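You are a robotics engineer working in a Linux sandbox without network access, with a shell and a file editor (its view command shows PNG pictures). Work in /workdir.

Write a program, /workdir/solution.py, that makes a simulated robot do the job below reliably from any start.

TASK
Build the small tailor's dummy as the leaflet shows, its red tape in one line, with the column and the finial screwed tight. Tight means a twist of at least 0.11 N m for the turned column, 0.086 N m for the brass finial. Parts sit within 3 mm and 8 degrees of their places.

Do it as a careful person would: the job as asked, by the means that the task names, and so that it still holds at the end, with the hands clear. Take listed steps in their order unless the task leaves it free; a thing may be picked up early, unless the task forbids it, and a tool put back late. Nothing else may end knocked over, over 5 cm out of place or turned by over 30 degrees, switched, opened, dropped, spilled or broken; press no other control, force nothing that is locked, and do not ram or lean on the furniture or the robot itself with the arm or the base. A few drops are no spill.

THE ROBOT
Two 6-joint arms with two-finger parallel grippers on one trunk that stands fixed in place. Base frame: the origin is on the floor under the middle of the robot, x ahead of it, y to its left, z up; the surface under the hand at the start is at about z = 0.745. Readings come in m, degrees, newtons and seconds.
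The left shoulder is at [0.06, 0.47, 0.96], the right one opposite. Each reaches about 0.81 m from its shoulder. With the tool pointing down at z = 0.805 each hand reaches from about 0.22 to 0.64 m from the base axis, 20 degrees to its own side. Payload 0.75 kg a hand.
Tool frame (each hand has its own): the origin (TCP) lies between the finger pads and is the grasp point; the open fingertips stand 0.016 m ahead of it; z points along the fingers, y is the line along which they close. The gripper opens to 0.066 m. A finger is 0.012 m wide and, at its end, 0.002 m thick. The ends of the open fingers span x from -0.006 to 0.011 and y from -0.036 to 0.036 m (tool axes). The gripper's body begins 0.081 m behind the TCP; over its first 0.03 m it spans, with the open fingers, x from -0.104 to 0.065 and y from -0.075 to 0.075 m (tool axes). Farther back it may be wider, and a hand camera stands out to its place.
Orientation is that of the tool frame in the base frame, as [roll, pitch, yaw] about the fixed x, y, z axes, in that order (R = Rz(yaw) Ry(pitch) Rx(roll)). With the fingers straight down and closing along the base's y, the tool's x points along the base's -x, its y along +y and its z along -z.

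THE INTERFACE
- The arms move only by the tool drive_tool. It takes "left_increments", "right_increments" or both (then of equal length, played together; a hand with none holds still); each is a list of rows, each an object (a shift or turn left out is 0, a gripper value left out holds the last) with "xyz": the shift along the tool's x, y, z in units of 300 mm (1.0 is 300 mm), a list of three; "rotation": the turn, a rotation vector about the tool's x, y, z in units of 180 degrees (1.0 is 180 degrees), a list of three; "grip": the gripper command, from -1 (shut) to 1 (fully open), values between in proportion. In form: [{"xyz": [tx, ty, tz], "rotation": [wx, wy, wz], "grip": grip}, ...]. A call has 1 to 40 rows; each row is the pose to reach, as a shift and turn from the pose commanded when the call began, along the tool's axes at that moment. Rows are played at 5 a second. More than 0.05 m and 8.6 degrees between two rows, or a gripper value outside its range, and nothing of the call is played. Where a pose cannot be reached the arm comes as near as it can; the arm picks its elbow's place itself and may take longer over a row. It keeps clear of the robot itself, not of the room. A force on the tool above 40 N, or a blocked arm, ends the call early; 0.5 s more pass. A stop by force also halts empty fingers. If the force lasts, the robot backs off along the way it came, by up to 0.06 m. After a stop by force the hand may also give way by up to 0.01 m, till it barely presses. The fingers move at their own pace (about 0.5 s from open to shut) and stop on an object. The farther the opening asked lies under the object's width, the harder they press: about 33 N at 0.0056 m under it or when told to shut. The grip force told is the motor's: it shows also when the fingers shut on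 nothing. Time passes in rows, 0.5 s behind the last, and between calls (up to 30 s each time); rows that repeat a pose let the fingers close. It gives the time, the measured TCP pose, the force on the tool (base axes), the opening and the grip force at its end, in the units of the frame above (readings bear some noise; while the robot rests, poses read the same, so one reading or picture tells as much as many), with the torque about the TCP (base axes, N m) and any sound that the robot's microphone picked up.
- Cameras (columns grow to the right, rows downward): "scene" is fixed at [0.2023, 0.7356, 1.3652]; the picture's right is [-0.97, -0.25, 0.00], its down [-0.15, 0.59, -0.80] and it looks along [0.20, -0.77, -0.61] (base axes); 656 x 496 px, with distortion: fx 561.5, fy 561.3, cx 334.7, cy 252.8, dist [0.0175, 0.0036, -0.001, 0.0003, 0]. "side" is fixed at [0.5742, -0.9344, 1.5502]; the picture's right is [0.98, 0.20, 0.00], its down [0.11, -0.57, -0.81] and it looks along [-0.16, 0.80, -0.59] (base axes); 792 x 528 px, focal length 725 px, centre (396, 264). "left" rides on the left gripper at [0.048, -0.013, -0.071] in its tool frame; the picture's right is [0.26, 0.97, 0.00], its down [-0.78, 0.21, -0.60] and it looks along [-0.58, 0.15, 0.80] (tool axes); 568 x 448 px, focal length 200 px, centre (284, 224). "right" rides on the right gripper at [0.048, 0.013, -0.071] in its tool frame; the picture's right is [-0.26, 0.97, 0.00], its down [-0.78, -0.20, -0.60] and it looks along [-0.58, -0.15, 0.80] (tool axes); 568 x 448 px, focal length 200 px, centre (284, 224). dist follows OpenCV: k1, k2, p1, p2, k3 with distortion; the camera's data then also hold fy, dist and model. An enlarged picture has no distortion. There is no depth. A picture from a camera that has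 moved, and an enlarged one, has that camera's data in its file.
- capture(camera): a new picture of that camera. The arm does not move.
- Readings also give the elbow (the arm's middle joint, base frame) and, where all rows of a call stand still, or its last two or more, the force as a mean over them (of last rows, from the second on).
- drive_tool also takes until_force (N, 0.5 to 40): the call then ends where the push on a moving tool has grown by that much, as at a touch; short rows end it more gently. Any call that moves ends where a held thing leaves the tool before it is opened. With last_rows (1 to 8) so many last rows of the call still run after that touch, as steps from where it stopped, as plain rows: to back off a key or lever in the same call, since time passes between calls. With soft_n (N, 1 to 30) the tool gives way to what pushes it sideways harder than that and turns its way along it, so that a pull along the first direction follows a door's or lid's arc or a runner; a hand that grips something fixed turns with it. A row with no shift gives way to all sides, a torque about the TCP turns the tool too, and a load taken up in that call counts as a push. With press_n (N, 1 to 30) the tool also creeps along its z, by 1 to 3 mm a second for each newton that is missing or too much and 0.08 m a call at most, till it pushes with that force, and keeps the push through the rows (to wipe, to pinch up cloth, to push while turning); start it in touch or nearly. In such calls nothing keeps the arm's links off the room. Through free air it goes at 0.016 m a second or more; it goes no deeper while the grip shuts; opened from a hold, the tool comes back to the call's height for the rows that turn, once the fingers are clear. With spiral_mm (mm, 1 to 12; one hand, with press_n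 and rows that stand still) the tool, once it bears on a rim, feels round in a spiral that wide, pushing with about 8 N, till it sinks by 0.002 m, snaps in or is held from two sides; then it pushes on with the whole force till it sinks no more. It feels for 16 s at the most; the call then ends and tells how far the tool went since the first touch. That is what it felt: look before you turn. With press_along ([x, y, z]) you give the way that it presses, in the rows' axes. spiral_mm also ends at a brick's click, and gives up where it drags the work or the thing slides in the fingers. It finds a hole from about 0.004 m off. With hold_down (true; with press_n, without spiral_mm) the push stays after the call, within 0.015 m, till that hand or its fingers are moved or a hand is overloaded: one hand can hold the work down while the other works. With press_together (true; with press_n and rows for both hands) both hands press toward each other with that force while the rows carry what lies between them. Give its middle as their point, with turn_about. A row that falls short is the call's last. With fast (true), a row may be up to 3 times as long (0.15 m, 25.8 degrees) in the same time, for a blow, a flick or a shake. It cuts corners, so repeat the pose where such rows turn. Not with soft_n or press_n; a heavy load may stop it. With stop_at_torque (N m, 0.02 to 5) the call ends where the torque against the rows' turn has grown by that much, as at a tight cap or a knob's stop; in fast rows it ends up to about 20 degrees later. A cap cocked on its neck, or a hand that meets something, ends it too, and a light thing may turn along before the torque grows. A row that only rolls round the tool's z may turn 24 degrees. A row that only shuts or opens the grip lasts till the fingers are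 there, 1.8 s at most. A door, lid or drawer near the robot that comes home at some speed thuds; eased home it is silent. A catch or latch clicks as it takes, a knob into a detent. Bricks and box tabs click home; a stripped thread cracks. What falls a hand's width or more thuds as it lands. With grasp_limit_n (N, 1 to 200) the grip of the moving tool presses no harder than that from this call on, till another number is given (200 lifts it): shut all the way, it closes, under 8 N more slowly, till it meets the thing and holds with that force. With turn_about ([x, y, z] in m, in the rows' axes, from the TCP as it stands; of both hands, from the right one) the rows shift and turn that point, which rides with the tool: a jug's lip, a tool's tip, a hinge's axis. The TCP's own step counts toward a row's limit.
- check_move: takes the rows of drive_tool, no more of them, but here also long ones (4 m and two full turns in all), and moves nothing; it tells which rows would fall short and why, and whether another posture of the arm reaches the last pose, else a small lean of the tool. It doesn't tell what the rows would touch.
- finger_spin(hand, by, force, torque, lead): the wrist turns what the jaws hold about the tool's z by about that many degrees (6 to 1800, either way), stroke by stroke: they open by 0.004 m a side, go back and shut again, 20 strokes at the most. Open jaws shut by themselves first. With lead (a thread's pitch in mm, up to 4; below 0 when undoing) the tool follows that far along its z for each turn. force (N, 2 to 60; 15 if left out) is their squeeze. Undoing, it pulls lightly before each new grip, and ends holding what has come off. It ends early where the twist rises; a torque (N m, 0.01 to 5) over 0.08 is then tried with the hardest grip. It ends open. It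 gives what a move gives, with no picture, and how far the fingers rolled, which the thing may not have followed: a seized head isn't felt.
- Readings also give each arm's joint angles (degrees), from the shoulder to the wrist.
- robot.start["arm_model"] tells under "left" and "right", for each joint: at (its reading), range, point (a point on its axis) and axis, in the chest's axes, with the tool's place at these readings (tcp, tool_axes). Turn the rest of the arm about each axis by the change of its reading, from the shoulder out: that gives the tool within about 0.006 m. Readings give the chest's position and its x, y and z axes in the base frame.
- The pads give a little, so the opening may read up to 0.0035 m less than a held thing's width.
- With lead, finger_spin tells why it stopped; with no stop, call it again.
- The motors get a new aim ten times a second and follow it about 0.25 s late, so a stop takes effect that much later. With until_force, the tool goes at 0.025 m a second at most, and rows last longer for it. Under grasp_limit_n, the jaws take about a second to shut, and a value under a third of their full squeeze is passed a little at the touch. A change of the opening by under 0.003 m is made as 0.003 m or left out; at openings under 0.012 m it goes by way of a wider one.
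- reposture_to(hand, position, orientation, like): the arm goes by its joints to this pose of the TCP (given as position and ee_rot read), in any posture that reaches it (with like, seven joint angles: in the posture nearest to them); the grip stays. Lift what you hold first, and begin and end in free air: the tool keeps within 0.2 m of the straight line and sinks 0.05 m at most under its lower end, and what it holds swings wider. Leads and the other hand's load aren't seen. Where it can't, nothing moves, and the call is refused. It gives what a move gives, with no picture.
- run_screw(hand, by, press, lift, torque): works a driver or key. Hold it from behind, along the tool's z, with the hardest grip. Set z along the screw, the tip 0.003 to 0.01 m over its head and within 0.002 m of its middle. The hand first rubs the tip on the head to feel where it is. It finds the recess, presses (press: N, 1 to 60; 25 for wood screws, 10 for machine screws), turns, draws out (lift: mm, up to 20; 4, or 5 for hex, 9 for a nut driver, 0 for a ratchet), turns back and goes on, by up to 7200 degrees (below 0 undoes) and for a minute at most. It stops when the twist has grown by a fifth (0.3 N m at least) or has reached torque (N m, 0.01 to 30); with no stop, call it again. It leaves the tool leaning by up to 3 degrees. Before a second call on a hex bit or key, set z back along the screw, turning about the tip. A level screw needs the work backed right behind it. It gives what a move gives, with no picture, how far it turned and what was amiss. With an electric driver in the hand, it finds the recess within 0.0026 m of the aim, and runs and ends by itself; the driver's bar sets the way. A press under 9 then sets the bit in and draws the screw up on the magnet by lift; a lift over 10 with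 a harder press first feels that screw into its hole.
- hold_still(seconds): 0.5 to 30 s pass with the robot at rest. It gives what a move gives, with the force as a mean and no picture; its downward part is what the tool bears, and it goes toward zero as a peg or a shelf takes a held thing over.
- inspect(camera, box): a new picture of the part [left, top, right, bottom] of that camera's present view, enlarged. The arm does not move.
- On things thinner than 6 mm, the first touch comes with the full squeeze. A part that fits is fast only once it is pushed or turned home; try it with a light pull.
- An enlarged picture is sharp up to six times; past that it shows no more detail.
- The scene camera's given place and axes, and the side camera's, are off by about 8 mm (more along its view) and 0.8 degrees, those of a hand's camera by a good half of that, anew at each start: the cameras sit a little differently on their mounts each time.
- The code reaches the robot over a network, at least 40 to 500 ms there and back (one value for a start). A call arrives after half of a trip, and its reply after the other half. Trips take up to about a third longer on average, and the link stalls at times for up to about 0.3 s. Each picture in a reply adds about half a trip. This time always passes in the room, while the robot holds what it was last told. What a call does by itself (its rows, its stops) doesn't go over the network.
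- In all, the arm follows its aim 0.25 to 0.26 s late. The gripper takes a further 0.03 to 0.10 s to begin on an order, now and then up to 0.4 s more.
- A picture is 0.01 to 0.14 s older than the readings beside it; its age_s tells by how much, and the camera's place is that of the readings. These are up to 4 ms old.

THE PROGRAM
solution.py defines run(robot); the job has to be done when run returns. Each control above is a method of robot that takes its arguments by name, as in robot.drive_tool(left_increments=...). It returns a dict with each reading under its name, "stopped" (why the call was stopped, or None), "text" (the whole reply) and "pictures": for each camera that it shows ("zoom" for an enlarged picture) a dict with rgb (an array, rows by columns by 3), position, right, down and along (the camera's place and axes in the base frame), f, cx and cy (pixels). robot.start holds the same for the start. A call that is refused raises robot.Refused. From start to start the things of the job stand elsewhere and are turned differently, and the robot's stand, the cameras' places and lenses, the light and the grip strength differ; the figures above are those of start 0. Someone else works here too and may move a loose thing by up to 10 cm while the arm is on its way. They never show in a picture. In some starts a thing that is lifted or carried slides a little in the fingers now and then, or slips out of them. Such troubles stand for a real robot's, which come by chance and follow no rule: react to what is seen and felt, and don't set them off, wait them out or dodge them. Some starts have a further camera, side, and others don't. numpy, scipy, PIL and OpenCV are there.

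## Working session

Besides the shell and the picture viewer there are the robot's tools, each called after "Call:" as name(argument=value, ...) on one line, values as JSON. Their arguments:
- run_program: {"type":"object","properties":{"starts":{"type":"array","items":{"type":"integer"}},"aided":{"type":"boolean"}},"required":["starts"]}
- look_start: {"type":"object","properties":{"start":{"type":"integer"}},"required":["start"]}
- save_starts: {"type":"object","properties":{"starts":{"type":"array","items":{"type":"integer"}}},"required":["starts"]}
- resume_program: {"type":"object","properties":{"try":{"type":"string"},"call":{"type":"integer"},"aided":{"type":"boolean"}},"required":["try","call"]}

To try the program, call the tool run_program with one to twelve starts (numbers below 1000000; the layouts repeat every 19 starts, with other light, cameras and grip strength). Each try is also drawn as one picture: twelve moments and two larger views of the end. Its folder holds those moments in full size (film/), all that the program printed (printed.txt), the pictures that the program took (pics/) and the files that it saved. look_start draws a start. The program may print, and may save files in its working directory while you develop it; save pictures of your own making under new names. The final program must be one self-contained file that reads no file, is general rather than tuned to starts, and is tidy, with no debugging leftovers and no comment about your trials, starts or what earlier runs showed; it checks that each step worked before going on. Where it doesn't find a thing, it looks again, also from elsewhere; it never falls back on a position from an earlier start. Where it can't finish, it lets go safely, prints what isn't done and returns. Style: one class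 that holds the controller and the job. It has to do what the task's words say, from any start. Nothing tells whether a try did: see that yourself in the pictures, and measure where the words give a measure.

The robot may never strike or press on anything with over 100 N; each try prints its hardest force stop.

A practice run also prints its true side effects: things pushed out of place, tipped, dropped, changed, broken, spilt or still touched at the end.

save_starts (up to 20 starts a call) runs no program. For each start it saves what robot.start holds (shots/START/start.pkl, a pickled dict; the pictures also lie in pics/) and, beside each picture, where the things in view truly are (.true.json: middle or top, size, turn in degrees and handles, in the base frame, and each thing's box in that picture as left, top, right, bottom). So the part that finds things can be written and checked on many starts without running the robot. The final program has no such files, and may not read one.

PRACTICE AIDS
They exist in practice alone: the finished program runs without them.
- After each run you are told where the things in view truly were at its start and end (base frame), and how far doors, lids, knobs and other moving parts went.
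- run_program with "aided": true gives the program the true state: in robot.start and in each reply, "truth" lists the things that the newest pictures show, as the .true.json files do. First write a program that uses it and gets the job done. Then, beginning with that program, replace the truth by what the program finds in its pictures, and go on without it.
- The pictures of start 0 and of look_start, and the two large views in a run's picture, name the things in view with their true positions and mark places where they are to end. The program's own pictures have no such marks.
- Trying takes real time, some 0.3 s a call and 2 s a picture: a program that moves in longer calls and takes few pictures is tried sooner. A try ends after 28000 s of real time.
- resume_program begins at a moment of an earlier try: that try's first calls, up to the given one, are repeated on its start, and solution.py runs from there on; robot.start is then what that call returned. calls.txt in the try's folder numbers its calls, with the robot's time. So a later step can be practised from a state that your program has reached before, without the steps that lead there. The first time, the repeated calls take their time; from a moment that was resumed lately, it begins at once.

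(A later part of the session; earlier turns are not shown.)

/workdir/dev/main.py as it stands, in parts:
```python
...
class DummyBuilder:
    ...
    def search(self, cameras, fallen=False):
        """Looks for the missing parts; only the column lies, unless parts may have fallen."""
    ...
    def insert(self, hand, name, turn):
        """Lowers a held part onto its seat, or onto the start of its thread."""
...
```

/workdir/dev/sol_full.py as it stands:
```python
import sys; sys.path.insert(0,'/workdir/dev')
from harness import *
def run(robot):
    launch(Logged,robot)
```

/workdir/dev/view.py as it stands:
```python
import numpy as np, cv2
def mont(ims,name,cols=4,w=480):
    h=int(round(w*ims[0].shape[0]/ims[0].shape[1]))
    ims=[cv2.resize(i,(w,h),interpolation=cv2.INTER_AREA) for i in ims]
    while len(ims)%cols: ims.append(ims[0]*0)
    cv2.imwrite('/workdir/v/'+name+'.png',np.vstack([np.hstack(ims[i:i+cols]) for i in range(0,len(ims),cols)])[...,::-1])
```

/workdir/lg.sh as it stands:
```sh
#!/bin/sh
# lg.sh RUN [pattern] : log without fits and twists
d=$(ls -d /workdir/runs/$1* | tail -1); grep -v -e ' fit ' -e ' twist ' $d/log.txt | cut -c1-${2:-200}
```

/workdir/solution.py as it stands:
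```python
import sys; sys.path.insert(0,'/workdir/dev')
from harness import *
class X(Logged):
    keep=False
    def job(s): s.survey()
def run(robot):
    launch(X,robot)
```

Call:
run_program(starts=[0,1,2,3], aided=true)

```text
start 0: the program ran to its end; ended at 110 s after 92 calls; force stops 0; side effects: none; picture: runs/026_start0/film.png
truly, at the start (base frame, m): dummy foot middle [0.315, 0.116, 0.76], turned -161.0 degrees; brass collar middle [0.348, -0.06, 0.75], turned -157.0 degrees; hip block middle [0.524, 0.104, 0.772], turned 91.0 degrees; waist block middle [0.582, 0.282, 0.77], turned 42.0 degrees; chest block middle [0.441, -0.068, 0.768], turned -179.0 degrees; shoulder block middle [0.437, 0.257, 0.771], turned -163.0 degrees; neck block middle [0.587, -0.198, 0.764], turned 20.0 degrees; neck disc middle [0.331, 0.334, 0.75], turned 170.0 degrees; turned column middle [0.331, -0.236, 0.761], turned 11.0 degrees; brass finial middle [0.448, 0.018, 0.759], turned -146.0 degrees
truly, at the end (base frame, m): dummy foot middle [0.315, 0.116, 0.76], turned -161.0 degrees; brass collar middle [0.348, -0.06, 0.75], turned -157.0 degrees; hip block middle [0.524, 0.104, 0.772], turned 91.0 degrees; waist block middle [0.582, 0.282, 0.77], turned 42.0 degrees; chest block middle [0.441, -0.068, 0.768], turned -179.0 degrees; shoulder block middle [0.437, 0.257, 0.771], turned -163.0 degrees; neck block middle [0.587, -0.198, 0.764], turned 20.0 degrees; neck disc middle [0.331, 0.334, 0.75], turned 170.0 degrees; turned column middle [0.331, -0.236, 0.761], turned 11.0 degrees; brass finial middle [0.448, 0.018, 0.759], turned -146.0 degrees
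[92 t106] survey leaflet (-3,14,-2) cpu 22
[92 t106] end cpu 22 hip 91 wai 42 che -179 sho -163 nec 20

start 1: the program ran to its end; ended at 112 s after 103 calls; force stops 0; side effects: none; picture: runs/026_start1/film.png
truly, at the start (base frame, m): dummy foot middle [0.43, 0.02, 0.76], turned 121.0 degrees; brass collar middle [0.452, 0.192, 0.75], turned 172.0 degrees; hip block middle [0.584, 0.027, 0.772], turned 89.0 degrees; waist block middle [0.54, 0.286, 0.77], turned -161.0 degrees; chest block middle [0.325, -0.157, 0.768], turned 159.0 degrees; shoulder block middle [0.661, 0.39, 0.771], turned -141.0 degrees; neck block middle [0.521, 0.172, 0.764], turned -78.0 degrees; neck disc middle [0.613, 0.157, 0.75], turned 43.0 degrees; turned column middle [0.499, -0.212, 0.761], turned 148.0 degrees; brass finial middle [0.394, 0.24, 0.759], turned 114.0 degrees
truly, at the end (base frame, m): dummy foot middle [0.43, 0.02, 0.76], turned 121.0 degrees; brass collar middle [0.452, 0.192, 0.75], turned 172.0 degrees; hip block middle [0.584, 0.027, 0.772], turned 89.0 degrees; waist block middle [0.54, 0.286, 0.77], turned -161.0 degrees; chest block middle [0.325, -0.157, 0.768], turned 159.0 degrees; shoulder block middle [0.661, 0.39, 0.771], turned -141.0 degrees; neck block middle [0.521, 0.172, 0.764], turned -78.0 degrees; neck disc middle [0.613, 0.157, 0.75], turned 43.0 degrees; turned column middle [0.499, -0.212, 0.761], turned 148.0 degrees; brass finial middle [0.394, 0.24, 0.759], turned 114.0 degrees
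[103 t108] survey leaflet  cpu 20
[103 t108] end cpu 20 hip 89 wai -161 che 159 sho -141 nec -78

start 2: the program ran to its end; ended at 84 s after 104 calls; force stops 0; side effects: none; picture: runs/026_start2/film.png
truly, at the start (base frame, m): dummy foot middle [0.443, 0.102, 0.76], turned -55.0 degrees; brass collar middle [0.352, 0.286, 0.75], turned 114.0 degrees; hip block middle [0.457, -0.238, 0.772], turned 105.0 degrees; waist block middle [0.364, 0.426, 0.77], turned 113.0 degrees; chest block middle [0.345, -0.117, 0.768], turned -150.0 degrees; shoulder block middle [0.558, 0.395, 0.771], turned -73.0 degrees; neck block middle [0.538, -0.114, 0.764], turned 116.0 degrees; neck disc middle [0.444, 0.25, 0.75], turned 58.0 degrees; turned column middle [0.462, -0.066, 0.761], turned -113.0 degrees; brass finial middle [0.471, 0.335, 0.759], turned 8.0 degrees; leaflet middle [0.757, 0.074, 0.878], turned -92.0 degrees
truly, at the end (base frame, m): dummy foot middle [0.443, 0.102, 0.76], turned -55.0 degrees; brass collar middle [0.352, 0.286, 0.75], turned 114.0 degrees; hip block middle [0.457, -0.238, 0.772], turned 105.0 degrees; waist block middle [0.364, 0.426, 0.77], turned 113.0 degrees; chest block middle [0.345, -0.117, 0.768], turned -150.0 degrees; shoulder block middle [0.558, 0.395, 0.771], turned -73.0 degrees; neck block middle [0.538, -0.114, 0.764], turned 116.0 degrees; neck disc middle [0.444, 0.25, 0.75], turned 58.0 degrees; turned column middle [0.462, -0.066, 0.761], turned -113.0 degrees; brass finial middle [0.471, 0.335, 0.759], turned 8.0 degrees
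[104 t82] survey neck(-0.7,-0.4,-0,1.4,0)* leaflet (-1,-7,1) cpu 30
[104 t82] end cpu 30 hip 105 wai 113 che -150 sho -73 nec 116

start 3: the program ran to its end; ended at 112 s after 119 calls; force stops 0; side effects: none; picture: runs/026_start3/film.png
truly, at the start (base frame, m): dummy foot middle [0.306, 0.234, 0.76], turned 102.0 degrees; brass collar middle [0.51, 0.273, 0.75], turned -149.0 degrees; hip block middle [0.556, 0.145, 0.772], turned 2.0 degrees; waist block middle [0.501, 0.402, 0.77], turned 151.0 degrees; chest block middle [0.344, -0.105, 0.768], turned -87.0 degrees; shoulder block middle [0.516, 0.553, 0.771], turned -69.0 degrees; neck block middle [0.541, -0.017, 0.764], turned 177.0 degrees; neck disc middle [0.366, 0.108, 0.75], turned 4.0 degrees; turned column middle [0.473, 0.043, 0.761], turned 18.0 degrees; brass finial middle [0.414, 0.482, 0.759], turned 141.0 degrees; leaflet middle [0.732, 0.202, 0.878], turned -86.0 degrees
truly, at the end (base frame, m): dummy foot middle [0.306, 0.234, 0.76], turned 102.0 degrees; brass collar middle [0.51, 0.273, 0.75], turned -149.0 degrees; hip block middle [0.556, 0.145, 0.772], turned 2.0 degrees; waist block middle [0.501, 0.402, 0.77], turned 151.0 degrees; chest block middle [0.344, -0.105, 0.768], turned -87.0 degrees; shoulder block middle [0.516, 0.553, 0.771], turned -69.0 degrees; neck block middle [0.541, -0.017, 0.764], turned 177.0 degrees; neck disc middle [0.366, 0.108, 0.75], turned 4.0 degrees; turned column middle [0.473, 0.043, 0.761], turned 18.0 degrees; brass finial middle [0.414, 0.482, 0.759], turned 141.0 degrees
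[119 t109] survey foot(8,-2.8,-0.1,0,0.1) column(6.3,-3.3,-0.4,0.5,0) collar(8.6,-4.2,0,0,0.1) hip(7.3,-4,0.5,-0.4,0) waist(9.3,-3.7,-0,-0.3,0) chest(5.7,-2.7,0.5,-0.1,0)* shoulder(10.4,-4.8,0.5,-0.1,0) neck(6.2,-4.5,-0,1,0)* disc(6.8,-3.4,-0.3,0,0) finial(9.7,-4.1,0.5,0,0) leaflet (9,-5,-1) cpu 30
[119 t109] end cpu 30 hip 2 wai 151 che -87 sho -69 nec 177
```

```bash
cd /workdir; cp dev/sol_full.py solution.py
```

```text
(no output)
```

Call:
run_program(starts=[0], aided=true)

```text
start 0: the program ran to its end; ended at 3860 s after 3202 calls; force stops 0; side effects: none; picture: runs/027_start0/film.png
truly, at the start (base frame, m): dummy foot middle [0.315, 0.116, 0.76], turned -161.0 degrees; brass collar middle [0.348, -0.06, 0.75], turned -157.0 degrees; hip block middle [0.524, 0.104, 0.772], turned 91.0 degrees; waist block middle [0.582, 0.282, 0.77], turned 42.0 degrees; chest block middle [0.441, -0.068, 0.768], turned -179.0 degrees; shoulder block middle [0.437, 0.257, 0.771], turned -163.0 degrees; neck block middle [0.587, -0.198, 0.764], turned 20.0 degrees; neck disc middle [0.331, 0.334, 0.75], turned 170.0 degrees; turned column middle [0.331, -0.236, 0.761], turned 11.0 degrees; brass finial middle [0.448, 0.018, 0.759], turned -146.0 degrees
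truly, at the end (base frame, m): dummy foot middle [0.315, 0.117, 0.76], turned -161.0 degrees; brass collar middle [0.315, 0.117, 0.827], turned -166.0 degrees; hip block middle [0.316, 0.116, 0.86], turned -114.0 degrees; waist block middle [0.315, 0.116, 0.902], turned -114.0 degrees; chest block middle [0.312, 0.118, 0.941], turned -113.0 degrees; shoulder block middle [0.437, 0.257, 0.771], turned -163.0 degrees; neck block middle [0.449, 0.081, 0.764], turned 53.0 degrees; neck disc middle [0.331, 0.334, 0.75], turned 170.0 degrees; turned column middle [0.315, 0.117, 0.808], turned -74.0 degrees; brass finial middle [0.45, 0.16, 0.759], turned -136.0 degrees; new rubber middle [0.394, -0.84, 0.765], turned -90.0 degrees; wooden rest middle [0.394, -0.84, 0.753], turned -90.0 degrees; clamp bar middle [0.49, -0.84, 0.751], turned -87.0 degrees
[92 t109] survey leaflet (-8,4,-0) cpu 25
[697 t935] forget chest(21,89,0.5,2.8,0) confirm
Trouble: the chest is not where it was.
[697 t935] recover Trouble('the chest is not where it was') confirm:1459 < take_hold:1474 < take_hold:86 < pick:1484 < add:1695 < add:100 < build:1729
Trouble: the chest does not go on.
[865 t1146] recover Trouble('the chest does not go on') insert:1613 < add:1696 < add:100 < build:1729 < run:1743
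[870 t1155] forget chest(2,-0.5,-1.3,-0,0.2) recover
Trouble: the chest is nowhere to be seen.
[1253 t1580] recover Trouble('the chest is nowhere to be seen') hunt:1288 < prepare:1514 < add:1690 < add:100 < build:1729 < run:1743
Trouble: the chest is nowhere to be seen.
[1643 t2031] recover Trouble('the chest is nowhere to be seen') hunt:1288 < prepare:1514 < add:1690 < add:100 < build:1729 < run:1743
Trouble: the chest is nowhere to be seen.
[2032 t2477] recover Trouble('the chest is nowhere to be seen') hunt:1288 < prepare:1514 < add:1690 < add:100 < build:1729 < run:1743
Trouble: the chest is nowhere to be seen.
[2420 t2921] recover Trouble('the chest is nowhere to be seen') hunt:1288 < prepare:1514 < add:1690 < add:100 < build:1729 < run:1743
Trouble: the chest is nowhere to be seen.
[2804 t3365] recover Trouble('the chest is nowhere to be seen') hunt:1288 < prepare:1514 < add:1690 < add:100 < build:1729 < run:1743
Trouble: the chest is nowhere to be seen.
[3194 t3815] recover Trouble('the chest is nowhere to be seen') hunt:1288 < prepare:1514 < add:1690 < add:100 < build:1729 < run:1743
Not fitted: chest, shoulder, neck, disc, finial.
[3202 t3860] end cpu 1078 hip -114 wai -114 che -113 sho -163 nec 53
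```

```bash
cd /workdir; ./lg.sh 027 190 | head -150
```

```text
[13 t11] found scene foot(-3.6,-4.9,-0.1,0,0) 
[15 t11] found scene hip(-2.6,-2.3,0.5,0.1,0) 
[17 t11] found scene shoulder(0.1,-1.7,0.5,-0.3,0) 
[19 t11] found scene waist(0.1,-2.9,0,-0.2,0) 
[24 t11] found scene chest(-0.6,-1.9,0.5,-0.2,0) 
[26 t11] found scene neck(-0.7,-2.6,-0,1.7,0) 
[28 t11] found scene collar(-0.9,-1.5,-0,0,0) 
[30 t11] found scene finial(-0.7,-1.4,0.5,0,0) 
[32 t11] found scene disc(-0.3,-0.9,-0.3,0,0) 
[35 t11] found side column(-2.3,-0.8,-1.1,0.1,0.5) lying
[41 t54] watch left True
[50 t64] watch left True
[58 t74] watch left True
[69 t89] watch right True
[77 t98] watch right True
[86 t109] watch right True
[92 t109] survey foot(1.1,0.1,-0.1,0,0) column(0.4,0.1,-0.8,0.4,0.1) collar(0.8,0.1,-0,0,0) hip(1.2,-0.7,0.5,0.1,0) waist(1.1,-1.3,0,-0.2,0) chest(1,-0.1,0.5,-0.2,0) shoulder(1.2,-0.8,0.5,-0
[92 t109] survey leaflet (-8,4,-0) cpu 25
[93 t109] take right 30 column(0.4,0.1,-0.8,0.4,0.1) column [0.331, -0.236, 0.761] yaw 11.0 tilt 93
[105 t130] held gap 8.6 column(0.4,-0.1,-1.1,0.1,0.9) column [0.331, -0.236, 0.761] yaw 11.0 tilt 93
[109 t132] check_hold column(-0.2,-0.3,-0.8,2.3,0.1) -> column(-0.4,0.4,-1.1,2.4,0.1) moved (0.4,-0.3,0.4,0,0.2,-0) gap 8.6
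[109 t132] put column [0.25 0.   0.74]
[114 t142] check_hold column(1.8,1.1,-3.3,0,-0.8) -> column(0.8,-0.6,-1.4,0,-0.3) moved (0.1,0.3,-0,0.7,-0.1,-0) gap 8.6
[121 t152] put done column(1,-1.3,-0,0,0) column [0.249, 0.002, 0.785] yaw -86.0 tilt 0
[122 t152] take right -30 neck(1.2,-2.1,0,-0.4,0) neck [0.587, -0.198, 0.764] yaw 20.0 tilt 0
[140 t180] held gap 26.8 neck(-0,-2,-1,1.1,0) neck [0.588, -0.198, 0.765] yaw 19.0 tilt 0
[144 t182] check_hold neck(-0.2,-1.5,-0.9,0.3,0.1) -> neck(0.7,-1.8,-0.9,1.1,0.2) moved (0.8,0.1,0.4,0,0.1,-0.1) gap 26.8
[144 t182] put neck [0.45 0.08 0.74]
[150 t190] check_hold neck(1.5,-1,-1,0.9,-0.8) -> neck(0.8,-1.6,-0.4,1.9,0) moved (-0,0,-0,0.1,0,0.9) gap 26.8
[157 t201] put done neck(0.9,-1.2,-0,1.5,0) neck [0.449, 0.081, 0.764] yaw 53.0 tilt 0
[158 t201] take left -15 finial(1.2,-1,0.5,0,0) finial [0.448, 0.018, 0.759] yaw -146.0 tilt 0
[178 t236] held gap 23.7 finial(1.2,-1.9,-0.4,0,0.1) finial [0.448, 0.019, 0.76] yaw -146.0 tilt 0
[182 t238] check_hold finial(1.9,-1.7,-0.1,0,0.1) -> finial(1.3,-1.1,-0.7,0,1.3) moved (-0.1,0.3,0.1,-0.9,-0.7,0) gap 23.7
[182 t238] put finial [0.45 0.16 0.74]
[187 t244] check_hold finial(1.5,-1.1,0.3,0,-1.8) -> finial(1.6,-1.9,-0.3,0,-1.8) moved (-0.1,0,0,-0.2,-0.1,0) gap 23.7
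[194 t254] put done finial(0.6,-0.8,0.6,0,0) finial [0.45, 0.16, 0.759] yaw -136.0 tilt 0
[196 t254] ADD column
[196 t254] take left 0 column(0.9,-1,-0,0,0) column [0.249, 0.002, 0.785] yaw -86.0 tilt 0
[208 t273] held gap 28.1 column(0.9,-1.3,-1.1,0,0.1) column [0.249, 0.002, 0.786] yaw -86.0 tilt 0
[212 t275] check_hold column(1.2,-0.7,-0.8,0,0.1) -> column(1.2,-1,-0.4,0,0.2) moved (-0.2,0.1,0.5,-0.1,-0.1,0) gap 28.1
[218 t290] watch right True
[226 t290] check_hold column(1.2,-1,-1,0,0.2) -> column(0.7,-1.3,-0.7,0,0.4) moved (0.5,-0.1,0.1,0.7,-0.1,0) gap 28.1
[231 t297] check_hold column(1.3,-0.7,-0.7,0,0.7) -> column(0.7,-0.7,-0.6,0,0.6) moved (-0.3,-0,-0.7,-0,-0.2,-0) gap 28.1
[238 t306] misfit column aside 0.1 above 4.5 lean 0.2 turn 0.0 column(0.9,-0.8,-1.3,0,0.2) column [0.315, 0.116, 0.813] yaw -74.0 tilt 0 [[-0.8, 0.8, 8.3]]
[257 t341] regrip column(0.8,-0.6,-0.7,0,0.1) column [0.315, 0.116, 0.812] yaw 143.0 tilt 0 foot [0.315, 0.116, 0.76] yaw -161.0 tilt 0
[286 t388] regrip column(0.7,-0.5,-0.7,0,0.1) column [0.315, 0.116, 0.811] yaw -160.0 tilt 0 foot [0.315, 0.116, 0.76] yaw -161.0 tilt 0
[318 t439] regrip column(0.6,-0.8,-0.8,0,0.3) column [0.315, 0.117, 0.81] yaw -103.0 tilt 0 foot [0.315, 0.117, 0.76] yaw -161.0 tilt 0
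[353 t494] regrip column(0.6,-0.8,-0.8,0,0.3) column [0.315, 0.117, 0.809] yaw -46.0 tilt 0 foot [0.315, 0.117, 0.76] yaw -161.0 tilt 0
[388 t549] regrip column(0.6,-0.6,-0.9,0,0.3) column [0.315, 0.117, 0.808] yaw 10.0 tilt 0 foot [0.315, 0.117, 0.76] yaw -160.0 tilt 0
[429 t593] misfit column aside 0.1 above -0.5 lean 0.1 turn 0.0 column(0.7,-0.6,-1.2,0,0.1) column [0.315, 0.117, 0.808] yaw -74.0 tilt 0 []
[429 t593] added column(0.8,-0.5,-0.7,0,0.2) column [0.315, 0.117, 0.808] yaw -74.0 tilt 0
[430 t593] ADD collar
[430 t593] take left -15 collar(0.8,-0.7,-0,0,0) collar [0.348, -0.06, 0.75] yaw -157.0 tilt 0
[449 t628] held gap 39.3 collar(1.8,0.1,-0,0,0.1) collar [0.347, -0.061, 0.75] yaw -157.0 tilt 0
[453 t630] check_hold collar(2.7,-0.2,0,0,-0.6) -> collar(0.8,-0.8,0.6,0,1.8) moved (-0.8,-1.3,1.2,1.8,1.7,-0) gap 39.3
[459 t644] watch right True
[467 t644] check_hold collar(2.4,-1.6,1.1,0,-1.9) -> collar(1.7,-1.5,-0,0,-2) moved (-0.1,0,-0,-0.1,-0.1,-0) gap 39.3
[472 t651] check_hold collar(1.6,-1.3,0.8,0,-1.7) -> collar(1.1,-1.3,0.2,0,-1.7) moved (-0,-0,-0,-0.2,-0,-0) gap 39.3
[475 t659] misfit collar aside 0.9 above 20.7 lean 0.3 turn 0.0 collar(1.4,-1.8,0.7,0,-1.7) collar [0.315, 0.118, 0.847] yaw -166.0 tilt 2 [[-0.4, -2.3, 0.9]]
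[479 t662] misfit collar aside 0.4 above 2.0 lean 1.2 turn 0.0 collar(0.7,-0.7,2,0,0.2) collar [0.315, 0.117, 0.827] yaw -166.0 tilt 1 [[-3.9, 2.7, 9.7]]
[479 t662] misfit collar aside 0.4 above 2.0 lean 1.2 turn 0.0 collar(0.7,-0.7,2,0,0.2) collar [0.315, 0.117, 0.827] yaw -166.0 tilt 1 [[-3.9, 2.7, 9.7]]
[488 t667] check_hold collar(0.2,0.2,0.1,0,0.2) -> collar(1.1,-1.6,0.6,0,-0.4) moved (0.6,-0.6,-0.6,0.8,1.2,-0.1) gap 39.3
[493 t673] check_hold collar(1.3,-2,0.6,0,-1.7) -> collar(1.2,-2,1,0,-1.6) moved (0.2,-0.2,-0.3,-0.4,0.1,0) gap 39.3
[500 t686] misfit collar aside 0.7 above 20.3 lean 0.3 turn 0.0 collar(1.6,-2.1,0.2,0,-1.7) collar [0.314, 0.118, 0.847] yaw -166.0 tilt 2 [[1.6, -1.5, 0.2]]
[504 t690] misfit collar aside 1.5 above 1.3 lean 1.3 turn 0.0 collar(0.7,-1.9,1.2,0,0.3) collar [0.315, 0.117, 0.827] yaw -166.0 tilt 1 [[-0.8, 3.7, 10.7]]
[514 t696] misfit collar aside 0.2 above 1.2 lean 1.6 turn 0.0 collar(0.7,-0.8,1.1,0,1.6) collar [0.315, 0.117, 0.827] yaw -166.0 tilt 0 []
[514 t696] added collar(0.8,-0.6,-0.1,0,0.1) collar [0.315, 0.117, 0.827] yaw -166.0 tilt 0
[515 t696] ADD hip
[515 t696] take left 15 hip(1.2,-1.2,0.5,0.2,0) hip [0.524, 0.104, 0.772] yaw 91.0 tilt 0
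[530 t729] held gap 12.2 hip(1.1,-1.1,-0.6,0.2,0) hip [0.524, 0.104, 0.773] yaw 91.0 tilt 0
[534 t731] check_hold hip(1.4,-0.9,-0.4,0.1,0.2) -> hip(0.4,-0.1,-0.8,0.1,0.3) moved (-0.2,0.3,0.6,-0.4,-0,0.1) gap 12.2
[541 t753] watch right True
[553 t753] check_hold hip(1,-1,0.9,-0.3,-0.6) -> hip(0.5,-0.7,0.1,-0.3,-0.1) moved (-0.1,0.1,-0.9,0.3,0.6,0) gap 12.2
[558 t763] check_hold hip(0.6,-1.1,-0.1,-0.4,-0.5) -> hip(0.5,-1,0.3,-0.4,-0.4) moved (-0.1,-0.1,0,-0,-0,0) gap 12.2
[562 t773] misfit hip aside 1.0 above 13.7 lean 0.1 turn 0.0 hip(0.8,-0.5,-0.7,0.3,0.1) hip [0.316, 0.116, 0.874] yaw -114.0 tilt 0 [[-0.6, 1.1, 9.0]]
[562 t773] misfit hip aside 1.0 above 13.7 lean 0.1 turn 0.0 hip(0.8,-0.5,-0.7,0.3,0.1) hip [0.316, 0.116, 0.874] yaw -114.0 tilt 0 [[-0.6, 1.1, 9.0]]
[575 t774] check_hold hip(0.5,-0.3,-0.7,-0.5,0.1) -> hip(0.7,-0.8,-0.3,-0.5,0.2) moved (-0,0.2,0.8,0.1,-0,0) gap 12.2
[580 t784] check_hold hip(0.8,-1,0.6,0.2,0.3) -> hip(0.6,-0.9,0.1,0.1,0.2) moved (-0.1,-0.2,-0.7,-0.1,0,0) gap 12.2
[587 t798] misfit hip aside 0.4 above 9.7 lean 0.0 turn 0.0 hip(0.9,-0.7,-0.7,-0.6,0) hip [0.316, 0.117, 0.87] yaw -113.0 tilt 0 [[0.1, -0.7, 0.0]]
[591 t801] misfit hip aside 1.1 above -0.4 lean 0.1 turn 0.0 hip(0.7,-0.4,-0.8,0.4,0.1) hip [0.316, 0.116, 0.86] yaw -114.0 tilt 0 [[-1.5, 0.9, 6.7]]
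[605 t807] misfit hip aside 0.7 above -0.3 lean 0.2 turn 0.0 hip(0.6,-1.3,-0.7,0.3,0.2) hip [0.316, 0.117, 0.86] yaw -114.0 tilt 0 []
[605 t807] added hip(0.7,-0.4,-0.4,0.3,0.3) hip [0.316, 0.117, 0.86] yaw -114.0 tilt 0
[606 t807] ADD waist
[606 t807] take left 0 waist(0.8,-1.5,-0,-0.1,0) waist [0.582, 0.282, 0.77] yaw 42.0 tilt 0
[624 t846] held gap 12.0 waist(0.9,-0.7,-0,-0.1,-0.9) waist [0.582, 0.281, 0.77] yaw 42.0 tilt 1
[628 t849] check_hold waist(0.6,-0.3,0,-0.2,-1) -> waist(1,-0.6,-0,0.1,0.6) moved (0.1,0,0.6,0.6,0.4,0.3) gap 12.0
[635 t868] watch right True
[643 t868] check_hold waist(0.9,0.5,1.4,0,-0.9) -> waist(0.5,-0.1,0.1,-0.1,-0.4) moved (0.4,-0,-1.3,-0.1,0.4,-0.1) gap 12.0
[648 t876] check_hold waist(0.1,-0.2,-0.4,0,0.2) -> waist(0.3,-0.9,-0.5,0.2,0.4) moved (-0.3,-0.2,-0.5,-0,0.1,0.1) gap 12.0
[654 t889] misfit waist aside 0.8 above 8.9 lean 0.1 turn 0.0 waist(0.7,-0.8,-0.2,0.4,0.1) waist [0.316, 0.116, 0.911] yaw -114.0 tilt 0 [[-0.8, 1.0, 9.1]]
[654 t889] misfit waist aside 0.8 above 8.9 lean 0.1 turn 0.0 waist(0.7,-0.8,-0.2,0.4,0.1) waist [0.316, 0.116, 0.911] yaw -114.0 tilt 0 [[-0.8, 1.0, 9.1]]
[663 t890] check_hold waist(0.1,0.5,-1.5,0.4,0.3) -> waist(0.7,-0.3,-0.6,0.3,0.2) moved (0,0.4,0.8,-0,-0,-0.1) gap 12.0
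[668 t898] check_hold waist(1.1,-0.7,1,0.1,0.2) -> waist(0.7,-0.5,-0.3,0,0.1) moved (0.3,-0.3,-0.6,-0,-0,-0) gap 12.0
[670 t905] misfit waist aside 0.5 above 4.2 lean 0.1 turn 0.1 waist(0.5,-0.6,0.1,0.3,0.1) waist [0.316, 0.116, 0.906] yaw -114.0 tilt 0 [[0.1, -0.1, 1.2]]
[674 t907] misfit waist aside 0.5 above -0.0 lean 0.2 turn 0.1 waist(0.5,-0.7,-0.2,0.3,0.2) waist [0.316, 0.116, 0.902] yaw -114.0 tilt 0 [[-1.6, -0.2, 9.6]]
[684 t914] misfit waist aside 0.1 above 0.0 lean 0.2 turn 0.2 waist(1.1,-0.3,-0.1,0.2,0.2) waist [0.315, 0.116, 0.902] yaw -114.0 tilt 0 []
[684 t914] added waist(1.3,-0.3,-0.1,0.2,0.1) waist [0.315, 0.116, 0.902] yaw -114.0 tilt 0
[685 t914] ADD chest
[685 t914] take right -30 chest(1,-1,0.5,-0.2,0) chest [0.441, -0.068, 0.768] yaw -179.0 tilt 0
[697 t935] forget chest(21,89,0.5,2.8,0) confirm
[697 t935] recover Trouble('the chest is not where it was') confirm:1459 < take_hold:1474 < take_hold:86 < pick:1484 < add:1695 < add:100 < build:1729
[716 t956] found side chest(0.9,-1.2,0.5,0.3,0) 
[717 t956] ADD chest
[717 t956] take right -30 chest(0.9,-1.2,0.5,0.3,0) chest [0.421, -0.158, 0.768] yaw 178.0 tilt 0
[730 t984] held gap 12.0 chest(-0.1,-1.1,-0.5,0.2,0) chest [0.422, -0.158, 0.769] yaw 178.0 tilt 0
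[734 t986] check_hold chest(-0.2,-1.2,-0.3,-0,-0.5) -> chest(1.2,-1.3,0.1,-0.2,0.4) moved (-0.9,0.2,0.1,-0.1,0.2,-0.2) gap 12.0
[741 t1003] watch left True
[749 t1003] check_hold chest(0.4,-1.5,-0.1,0.2,0) -> chest(1.1,-0.7,-0.1,0.3,0.3) moved (-0.3,-0,-0.3,-0.3,0.1,0.1) gap 12.0
[754 t1011] check_hold chest(1.5,0.2,-0.6,0.4,0.2) -> chest(1.6,-0.7,-0.3,0.2,0.2) moved (0.2,-0.1,0.2,-0,0,-0.1) gap 12.0
[761 t1026] misfit chest aside 0.9 above 8.1 lean 0.2 turn 0.2 chest(1.6,0,-0.6,0.1,0.2) chest [0.312, 0.116, 0.949] yaw -114.0 tilt 0 [[0.8, 1.6, -0.5]]
[761 t1026] misfit chest aside 0.9 above 8.1 lean 0.2 turn 0.2 chest(1.6,0,-0.6,0.1,0.2) chest [0.312, 0.116, 0.949] yaw -114.0 tilt 0 [[0.8, 1.6, -0.5]]
[770 t1028] check_hold chest(0.7,-1.6,0,-0,-0.5) -> chest(1,-1,-0.6,-0,-0.4) moved (-0.3,0,-0.6,-0.1,-0,-0) gap 12.0
[775 t1036] check_hold chest(2,-0.3,-1.7,0,0.4) -> chest(1.3,-0.7,-0,-0.1,0.4) moved (0.1,0,0.3,-0,0,-0) gap 12.0
[782 t1050] misfit chest aside 0.8 above 8.2 lean 0.4 turn 0.1 chest(1.3,-0.5,-0.6,0.1,-0.6) chest [0.312, 0.118, 0.949] yaw -114.0 tilt 1 [[2.6, 4.8, 1.4]]
[782 t1050] misfit chest aside 0.8 above 8.2 lean 0.4 turn 0.1 chest(1.3,-0.5,-0.6,0.1,-0.6) chest [0.312, 0.118, 0.949] yaw -114.0 tilt 1 [[2.6, 4.8, 1.4]]
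[791 t1051] check_hold chest(0.8,-1,-1.2,-0,0.2) -> chest(1,-0.6,-0.2,-0.1,0.1) moved (0.1,-0.1,0.1,-0,0,-0) gap 12.0
[796 t1060] check_hold chest(1.9,-0.2,-0,0.6,0.5) -> chest(0.9,-0.8,-0.1,0.5,0.5) moved (-0.1,0.1,-0.3,-0,-0,-0) gap 12.0
[803 t1074] misfit chest aside 0.7 above 8.4 lean 0.7 turn 2.2 chest(1.6,-0.1,-0.4,0.1,-0.3) chest [0.312, 0.117, 0.949] yaw -112.0 tilt 1 [[1.8, 3.6, 4.2]]
[803 t1074] misfit chest aside 0.7 above 8.4 lean 0.7 turn 2.2 chest(1.6,-0.1,-0.4,0.1,-0.3) chest [0.312, 0.117, 0.949] yaw -112.0 tilt 1 [[1.8, 3.6, 4.2]]
[812 t1076] check_hold chest(0.7,-0.3,-0.5,-0.2,-0.4) -> chest(1.6,-1.1,-0.7,-0.1,-0.4) moved (-0,-0.1,-0.1,0,0,0) gap 12.0
[817 t1084] check_hold chest(1.9,-0.6,-1.4,0.1,0.4) -> chest(1.2,-0.8,-0.7,0.1,0.3) moved (-0,-0,0.1,0,0,0) gap 12.0
[824 t1099] misfit chest aside 2.1 above 8.4 lean 0.3 turn 2.0 chest(1.4,-0.2,-0.4,0.1,0.3) chest [0.313, 0.119, 0.949] yaw -116.0 tilt 0 [[0.6, 2.6, 4.1]]
[824 t1099] misfit chest aside 2.1 above 8.4 lean 0.3 turn 2.0 chest(1.4,-0.2,-0.4,0.1,0.3) chest [0.313, 0.119, 0.949] yaw -116.0 tilt 0 [[0.6, 2.6, 4.1]]
[833 t1101] check_hold chest(1.3,-0.4,-0.8,0.4,0.3) -> chest(1.4,-0.3,-0.8,0.4,0.3) moved (0.2,-0,0.1,-0,-0,-0) gap 12.0
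[838 t1108] check_hold chest(1.7,0.3,-0.9,0.1,0.4) -> chest(1.3,-0.5,-0.8,-0,0.4) moved (0.1,0.1,-0,-0,0,-0) gap 12.0
[843 t1120] misfit chest aside 1.0 above 8.3 lean 0.4 turn 1.9 chest(1.4,-0.1,-0.4,0.1,0.4) chest [0.313, 0.117, 0.949] yaw -116.0 tilt 0 [[0.3, 4.9, 2.4]]
[843 t1120] misfit chest aside 1.0 above 8.3 lean 0.4 turn 1.9 chest(1.4,-0.1,-0.4,0.1,0.4) chest [0.313, 0.117, 0.949] yaw -116.0 tilt 0 [[0.3, 4.9, 2.4]]
[852 t1122] check_hold chest(1,-1.3,-0.5,0.2,0.4) -> chest(0.9,-0.8,-0.5,0.3,0.4) moved (-0.1,-0.2,-0,0,-0,0.1) gap 12.0
[857 t1130] check_hold chest(1.1,-0.4,-0.1,0.5,-0.5) -> chest(1.4,-0.4,-0.5,0.4,-0.4) moved (-0.2,0.2,-0.3,-0,-0,-0) gap 12.0
[864 t1144] misfit chest aside 1.3 above 9.6 lean 0.5 turn 2.3 chest(2.3,0.5,-1.2,-0.1,-0.5) chest [0.31, 0.117, 0.951] yaw -112.0 tilt 1 [[0.5, 3.3, 1.9]]
[864 t1144] misfit chest aside 1.3 above 9.6 lean 0.5 turn 2.3 chest(2.3,0.5,-1.2,-0.1,-0.5) chest [0.31, 0.117, 0.951] yaw -112.0 tilt 1 [[0.5, 3.3, 1.9]]
[865 t1146] recover Trouble('the chest does not go on') insert:1613 < add:1696 < add:100 < build:1729 < run:1743
[870 t1155] forget chest(2,-0.5,-1.3,-0,0.2) recover
[918 t1168] ADD chest
[921 t1215] watch left True
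[951 t1251] watch left True
[973 t1275] watch left True
[1002 t1313] watch right True
[1030 t1348] watch right True
[1053 t1372] watch right True
[1079 t1403] watch left True
[1109 t1438] watch left True
[1133 t1470] watch left True
[1169 t1519] watch right True
[1199 t1550] watch right True
[1226 t1580] watch right True
[1253 t1580] recover Trouble('the chest is nowhere to be seen') hunt:1288 < prepare:1514 < add:1690 < add:100 < build:1729 < run:1743
[1303 t1624] ADD chest
[1306 t1671] watch left True
[1336 t1707] watch left True
```

```bash
cd /workdir; grep twist runs/027_start0/log.txt | awk '{printf "%s:%s ", $4,$5} END {print ""}' | fold -w 220; sed -n 1,12p runs/027_start0/log.txt >/dev/null; grep -n ' fit ' runs/027_start0/log.txt | awk '$2+0>=0' | awk -F'[][ ]+' '$2<866' | awk '{c=$5" "$6; n[c]++; if ($7=="None") z[c]++; else if ($10<0.55||$8<22||$12>30) b[c]++} END {for (k in n) printf "%s %d/%d/%d; ", k, n[k], z[k], b[k]; print ""}' | fold -w 220; grep -B8 'found side column' runs/027_start0/log.txt | cut -c1-120 | head -3; grep 'fit .* column' runs/027_start0/log.txt | head -5
```

```text
1:0.076 1:0.059 1:0.013 1:0.010 1:0.041 1:0.058 1:0.055 1:0.058 1:0.075 1:0.044 1:0.022 1:0.089 1:0.056 1:0.045 1:0.062 1:0.033 1:0.051 1:0.050 1:0.035 1:0.063 1:0.069 1:0.079 1:0.070 1:0.033 1:0.069 1:0.046 1:0.053 1:0.
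048 1:0.088 1:0.073 1:0.024 1:0.085 1:0.081 1:0.015 1:0.053 1:0.090 1:0.078 1:0.055 1:0.093 1:0.086 1:0.074 1:0.030 1:0.081 1:0.034 1:0.037 1:0.061 1:0.044 1:0.090 1:0.042 1:0.043 1:0.013 1:0.101 4:0.076 1:0.024 1:0.050 
1:0.065 1:0.029 1:0.049 1:0.035 1:0.079 1:0.063 1:0.085 1:0.053 1:0.057 1:0.061 1:0.074 1:0.055 1:0.083 1:0.055 1:0.051 1:0.049 1:0.055 1:0.057 1:0.053 1:0.078 1:0.030 1:0.064 1:0.062 1:0.060 1:0.104 4:0.055 1:0.073 1:0.
047 1:0.038 1:0.033 1:0.062 1:0.076 1:0.025 1:0.058 1:0.035 1:0.098 4:0.119 1:0.152 4:0.143 1:0.156 4:0.130 1:0.191 4:0.196 1:0.202 4:0.181 1:0.195 4:0.206 1:0.312 4:0.239 
left chest 12/0/0; left collar 11/3/0; right hip 11/0/0; left column 17/5/10; right foot 3/0/0; left left 2/0/0; right neck 7/0/0; left finial 6/0/2; side shoulder 1/0/0; scene shoulder 4/0/1; left foot 3/0/0; scene foot
 4/0/0; left disc 1/0/0; side hip 13/0/0; scene hip 16/0/0; right waist 12/0/4; scene waist 19/0/1; right collar 11/1/5; right chest 19/2/0; left hip 13/1/0; scene collar 15/1/3; scene chest 32/13/4; side foot 3/0/0; rig
ht column 16/0/1; side disc 1/0/0; side collar 14/1/4; side neck 6/0/0; scene column 30/6/6; right finial 2/0/0; side column 25/0/2; scene disc 2/0/0; scene finial 7/0/0; scene neck 7/4/1; side waist 16/0/0; left shoulde
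r 3/0/0; side finial 6/0/0; side chest 22/2/1; right right 2/0/0; left waist 16/0/1; 
[30 t11] found scene finial(-0.7,-1.4,0.5,0,0) 
[31 t11]      fit 43 scene disc n 75 share 0.86 sur 0.3 disc(-1,1,-0.2,0,0)
[31 t11]      fit 44 scene disc n 75 share 0.86 sur 0.3 disc(-1,1,-0.2,0,0)
[20 t11]      fit 23 scene column n 70 share 0.61 sur 0.6 column(-1,-4,-0.9,4,0)
[20 t11]      fit 24 scene column n 70 share 0.61 sur 0.6 column(-1,-4,-0.9,4,0)
[21 t11]      fit 25 scene column n 18 share 0.14 sur 0.1 column(-41,-24,-0.9,-146,0)
[21 t11]      fit 26 scene column n 18 share 0.14 sur 0.1 column(-41,-24,-0.9,-146,0)
[22 t11]      fit 27 scene column n 14 share 0.07 sur 0.4 column(-1,581,-0.9,-146,0)
```

```bash
cd /workdir; cat > dev/bad.py <<'E'
import sys; sys.path.insert(0,'/workdir/dev')
from view import *
import cv2,glob,re,os
run=sorted(glob.glob('/workdir/runs/%s*'%sys.argv[1]))[-1]
log={int(l.split()[3]):l for l in open(run+'/log.txt') if ' fit ' in l}
if sys.argv[2][0].isdigit(): ids=list(map(int,sys.argv[2:]))
else:
    ids=[i for i,l in log.items() if re.search(sys.argv[2],l) and glob.glob(run+'/o/%03d_*'%i) and 'None' not in l]
    def near(l):
        m=re.search(r'\((.*)\)',l); return m and max(abs(float(x)) for x in m.group(1).split(',')[:3])<12
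    ids=[i for i in ids if near(log[i])]
    ids=ids[::max(1,len(ids)//12)][:12]
ims=[]
for i in ids:
    im=cv2.imread(glob.glob(run+'/o/%03d_*'%i)[0])[...,::-1].copy(); cv2.putText(im,' '.join(log[i].split()[3:10]),(5,25),0,.75,(255,255,0),2); ims.append(im)
mont(ims,'a',4 if len(ims)>6 else 3,400 if len(ims)>6 else 520)
E
python3 dev/bad.py 027 '(column|collar|finial) n'
```

```text
(no output)
```

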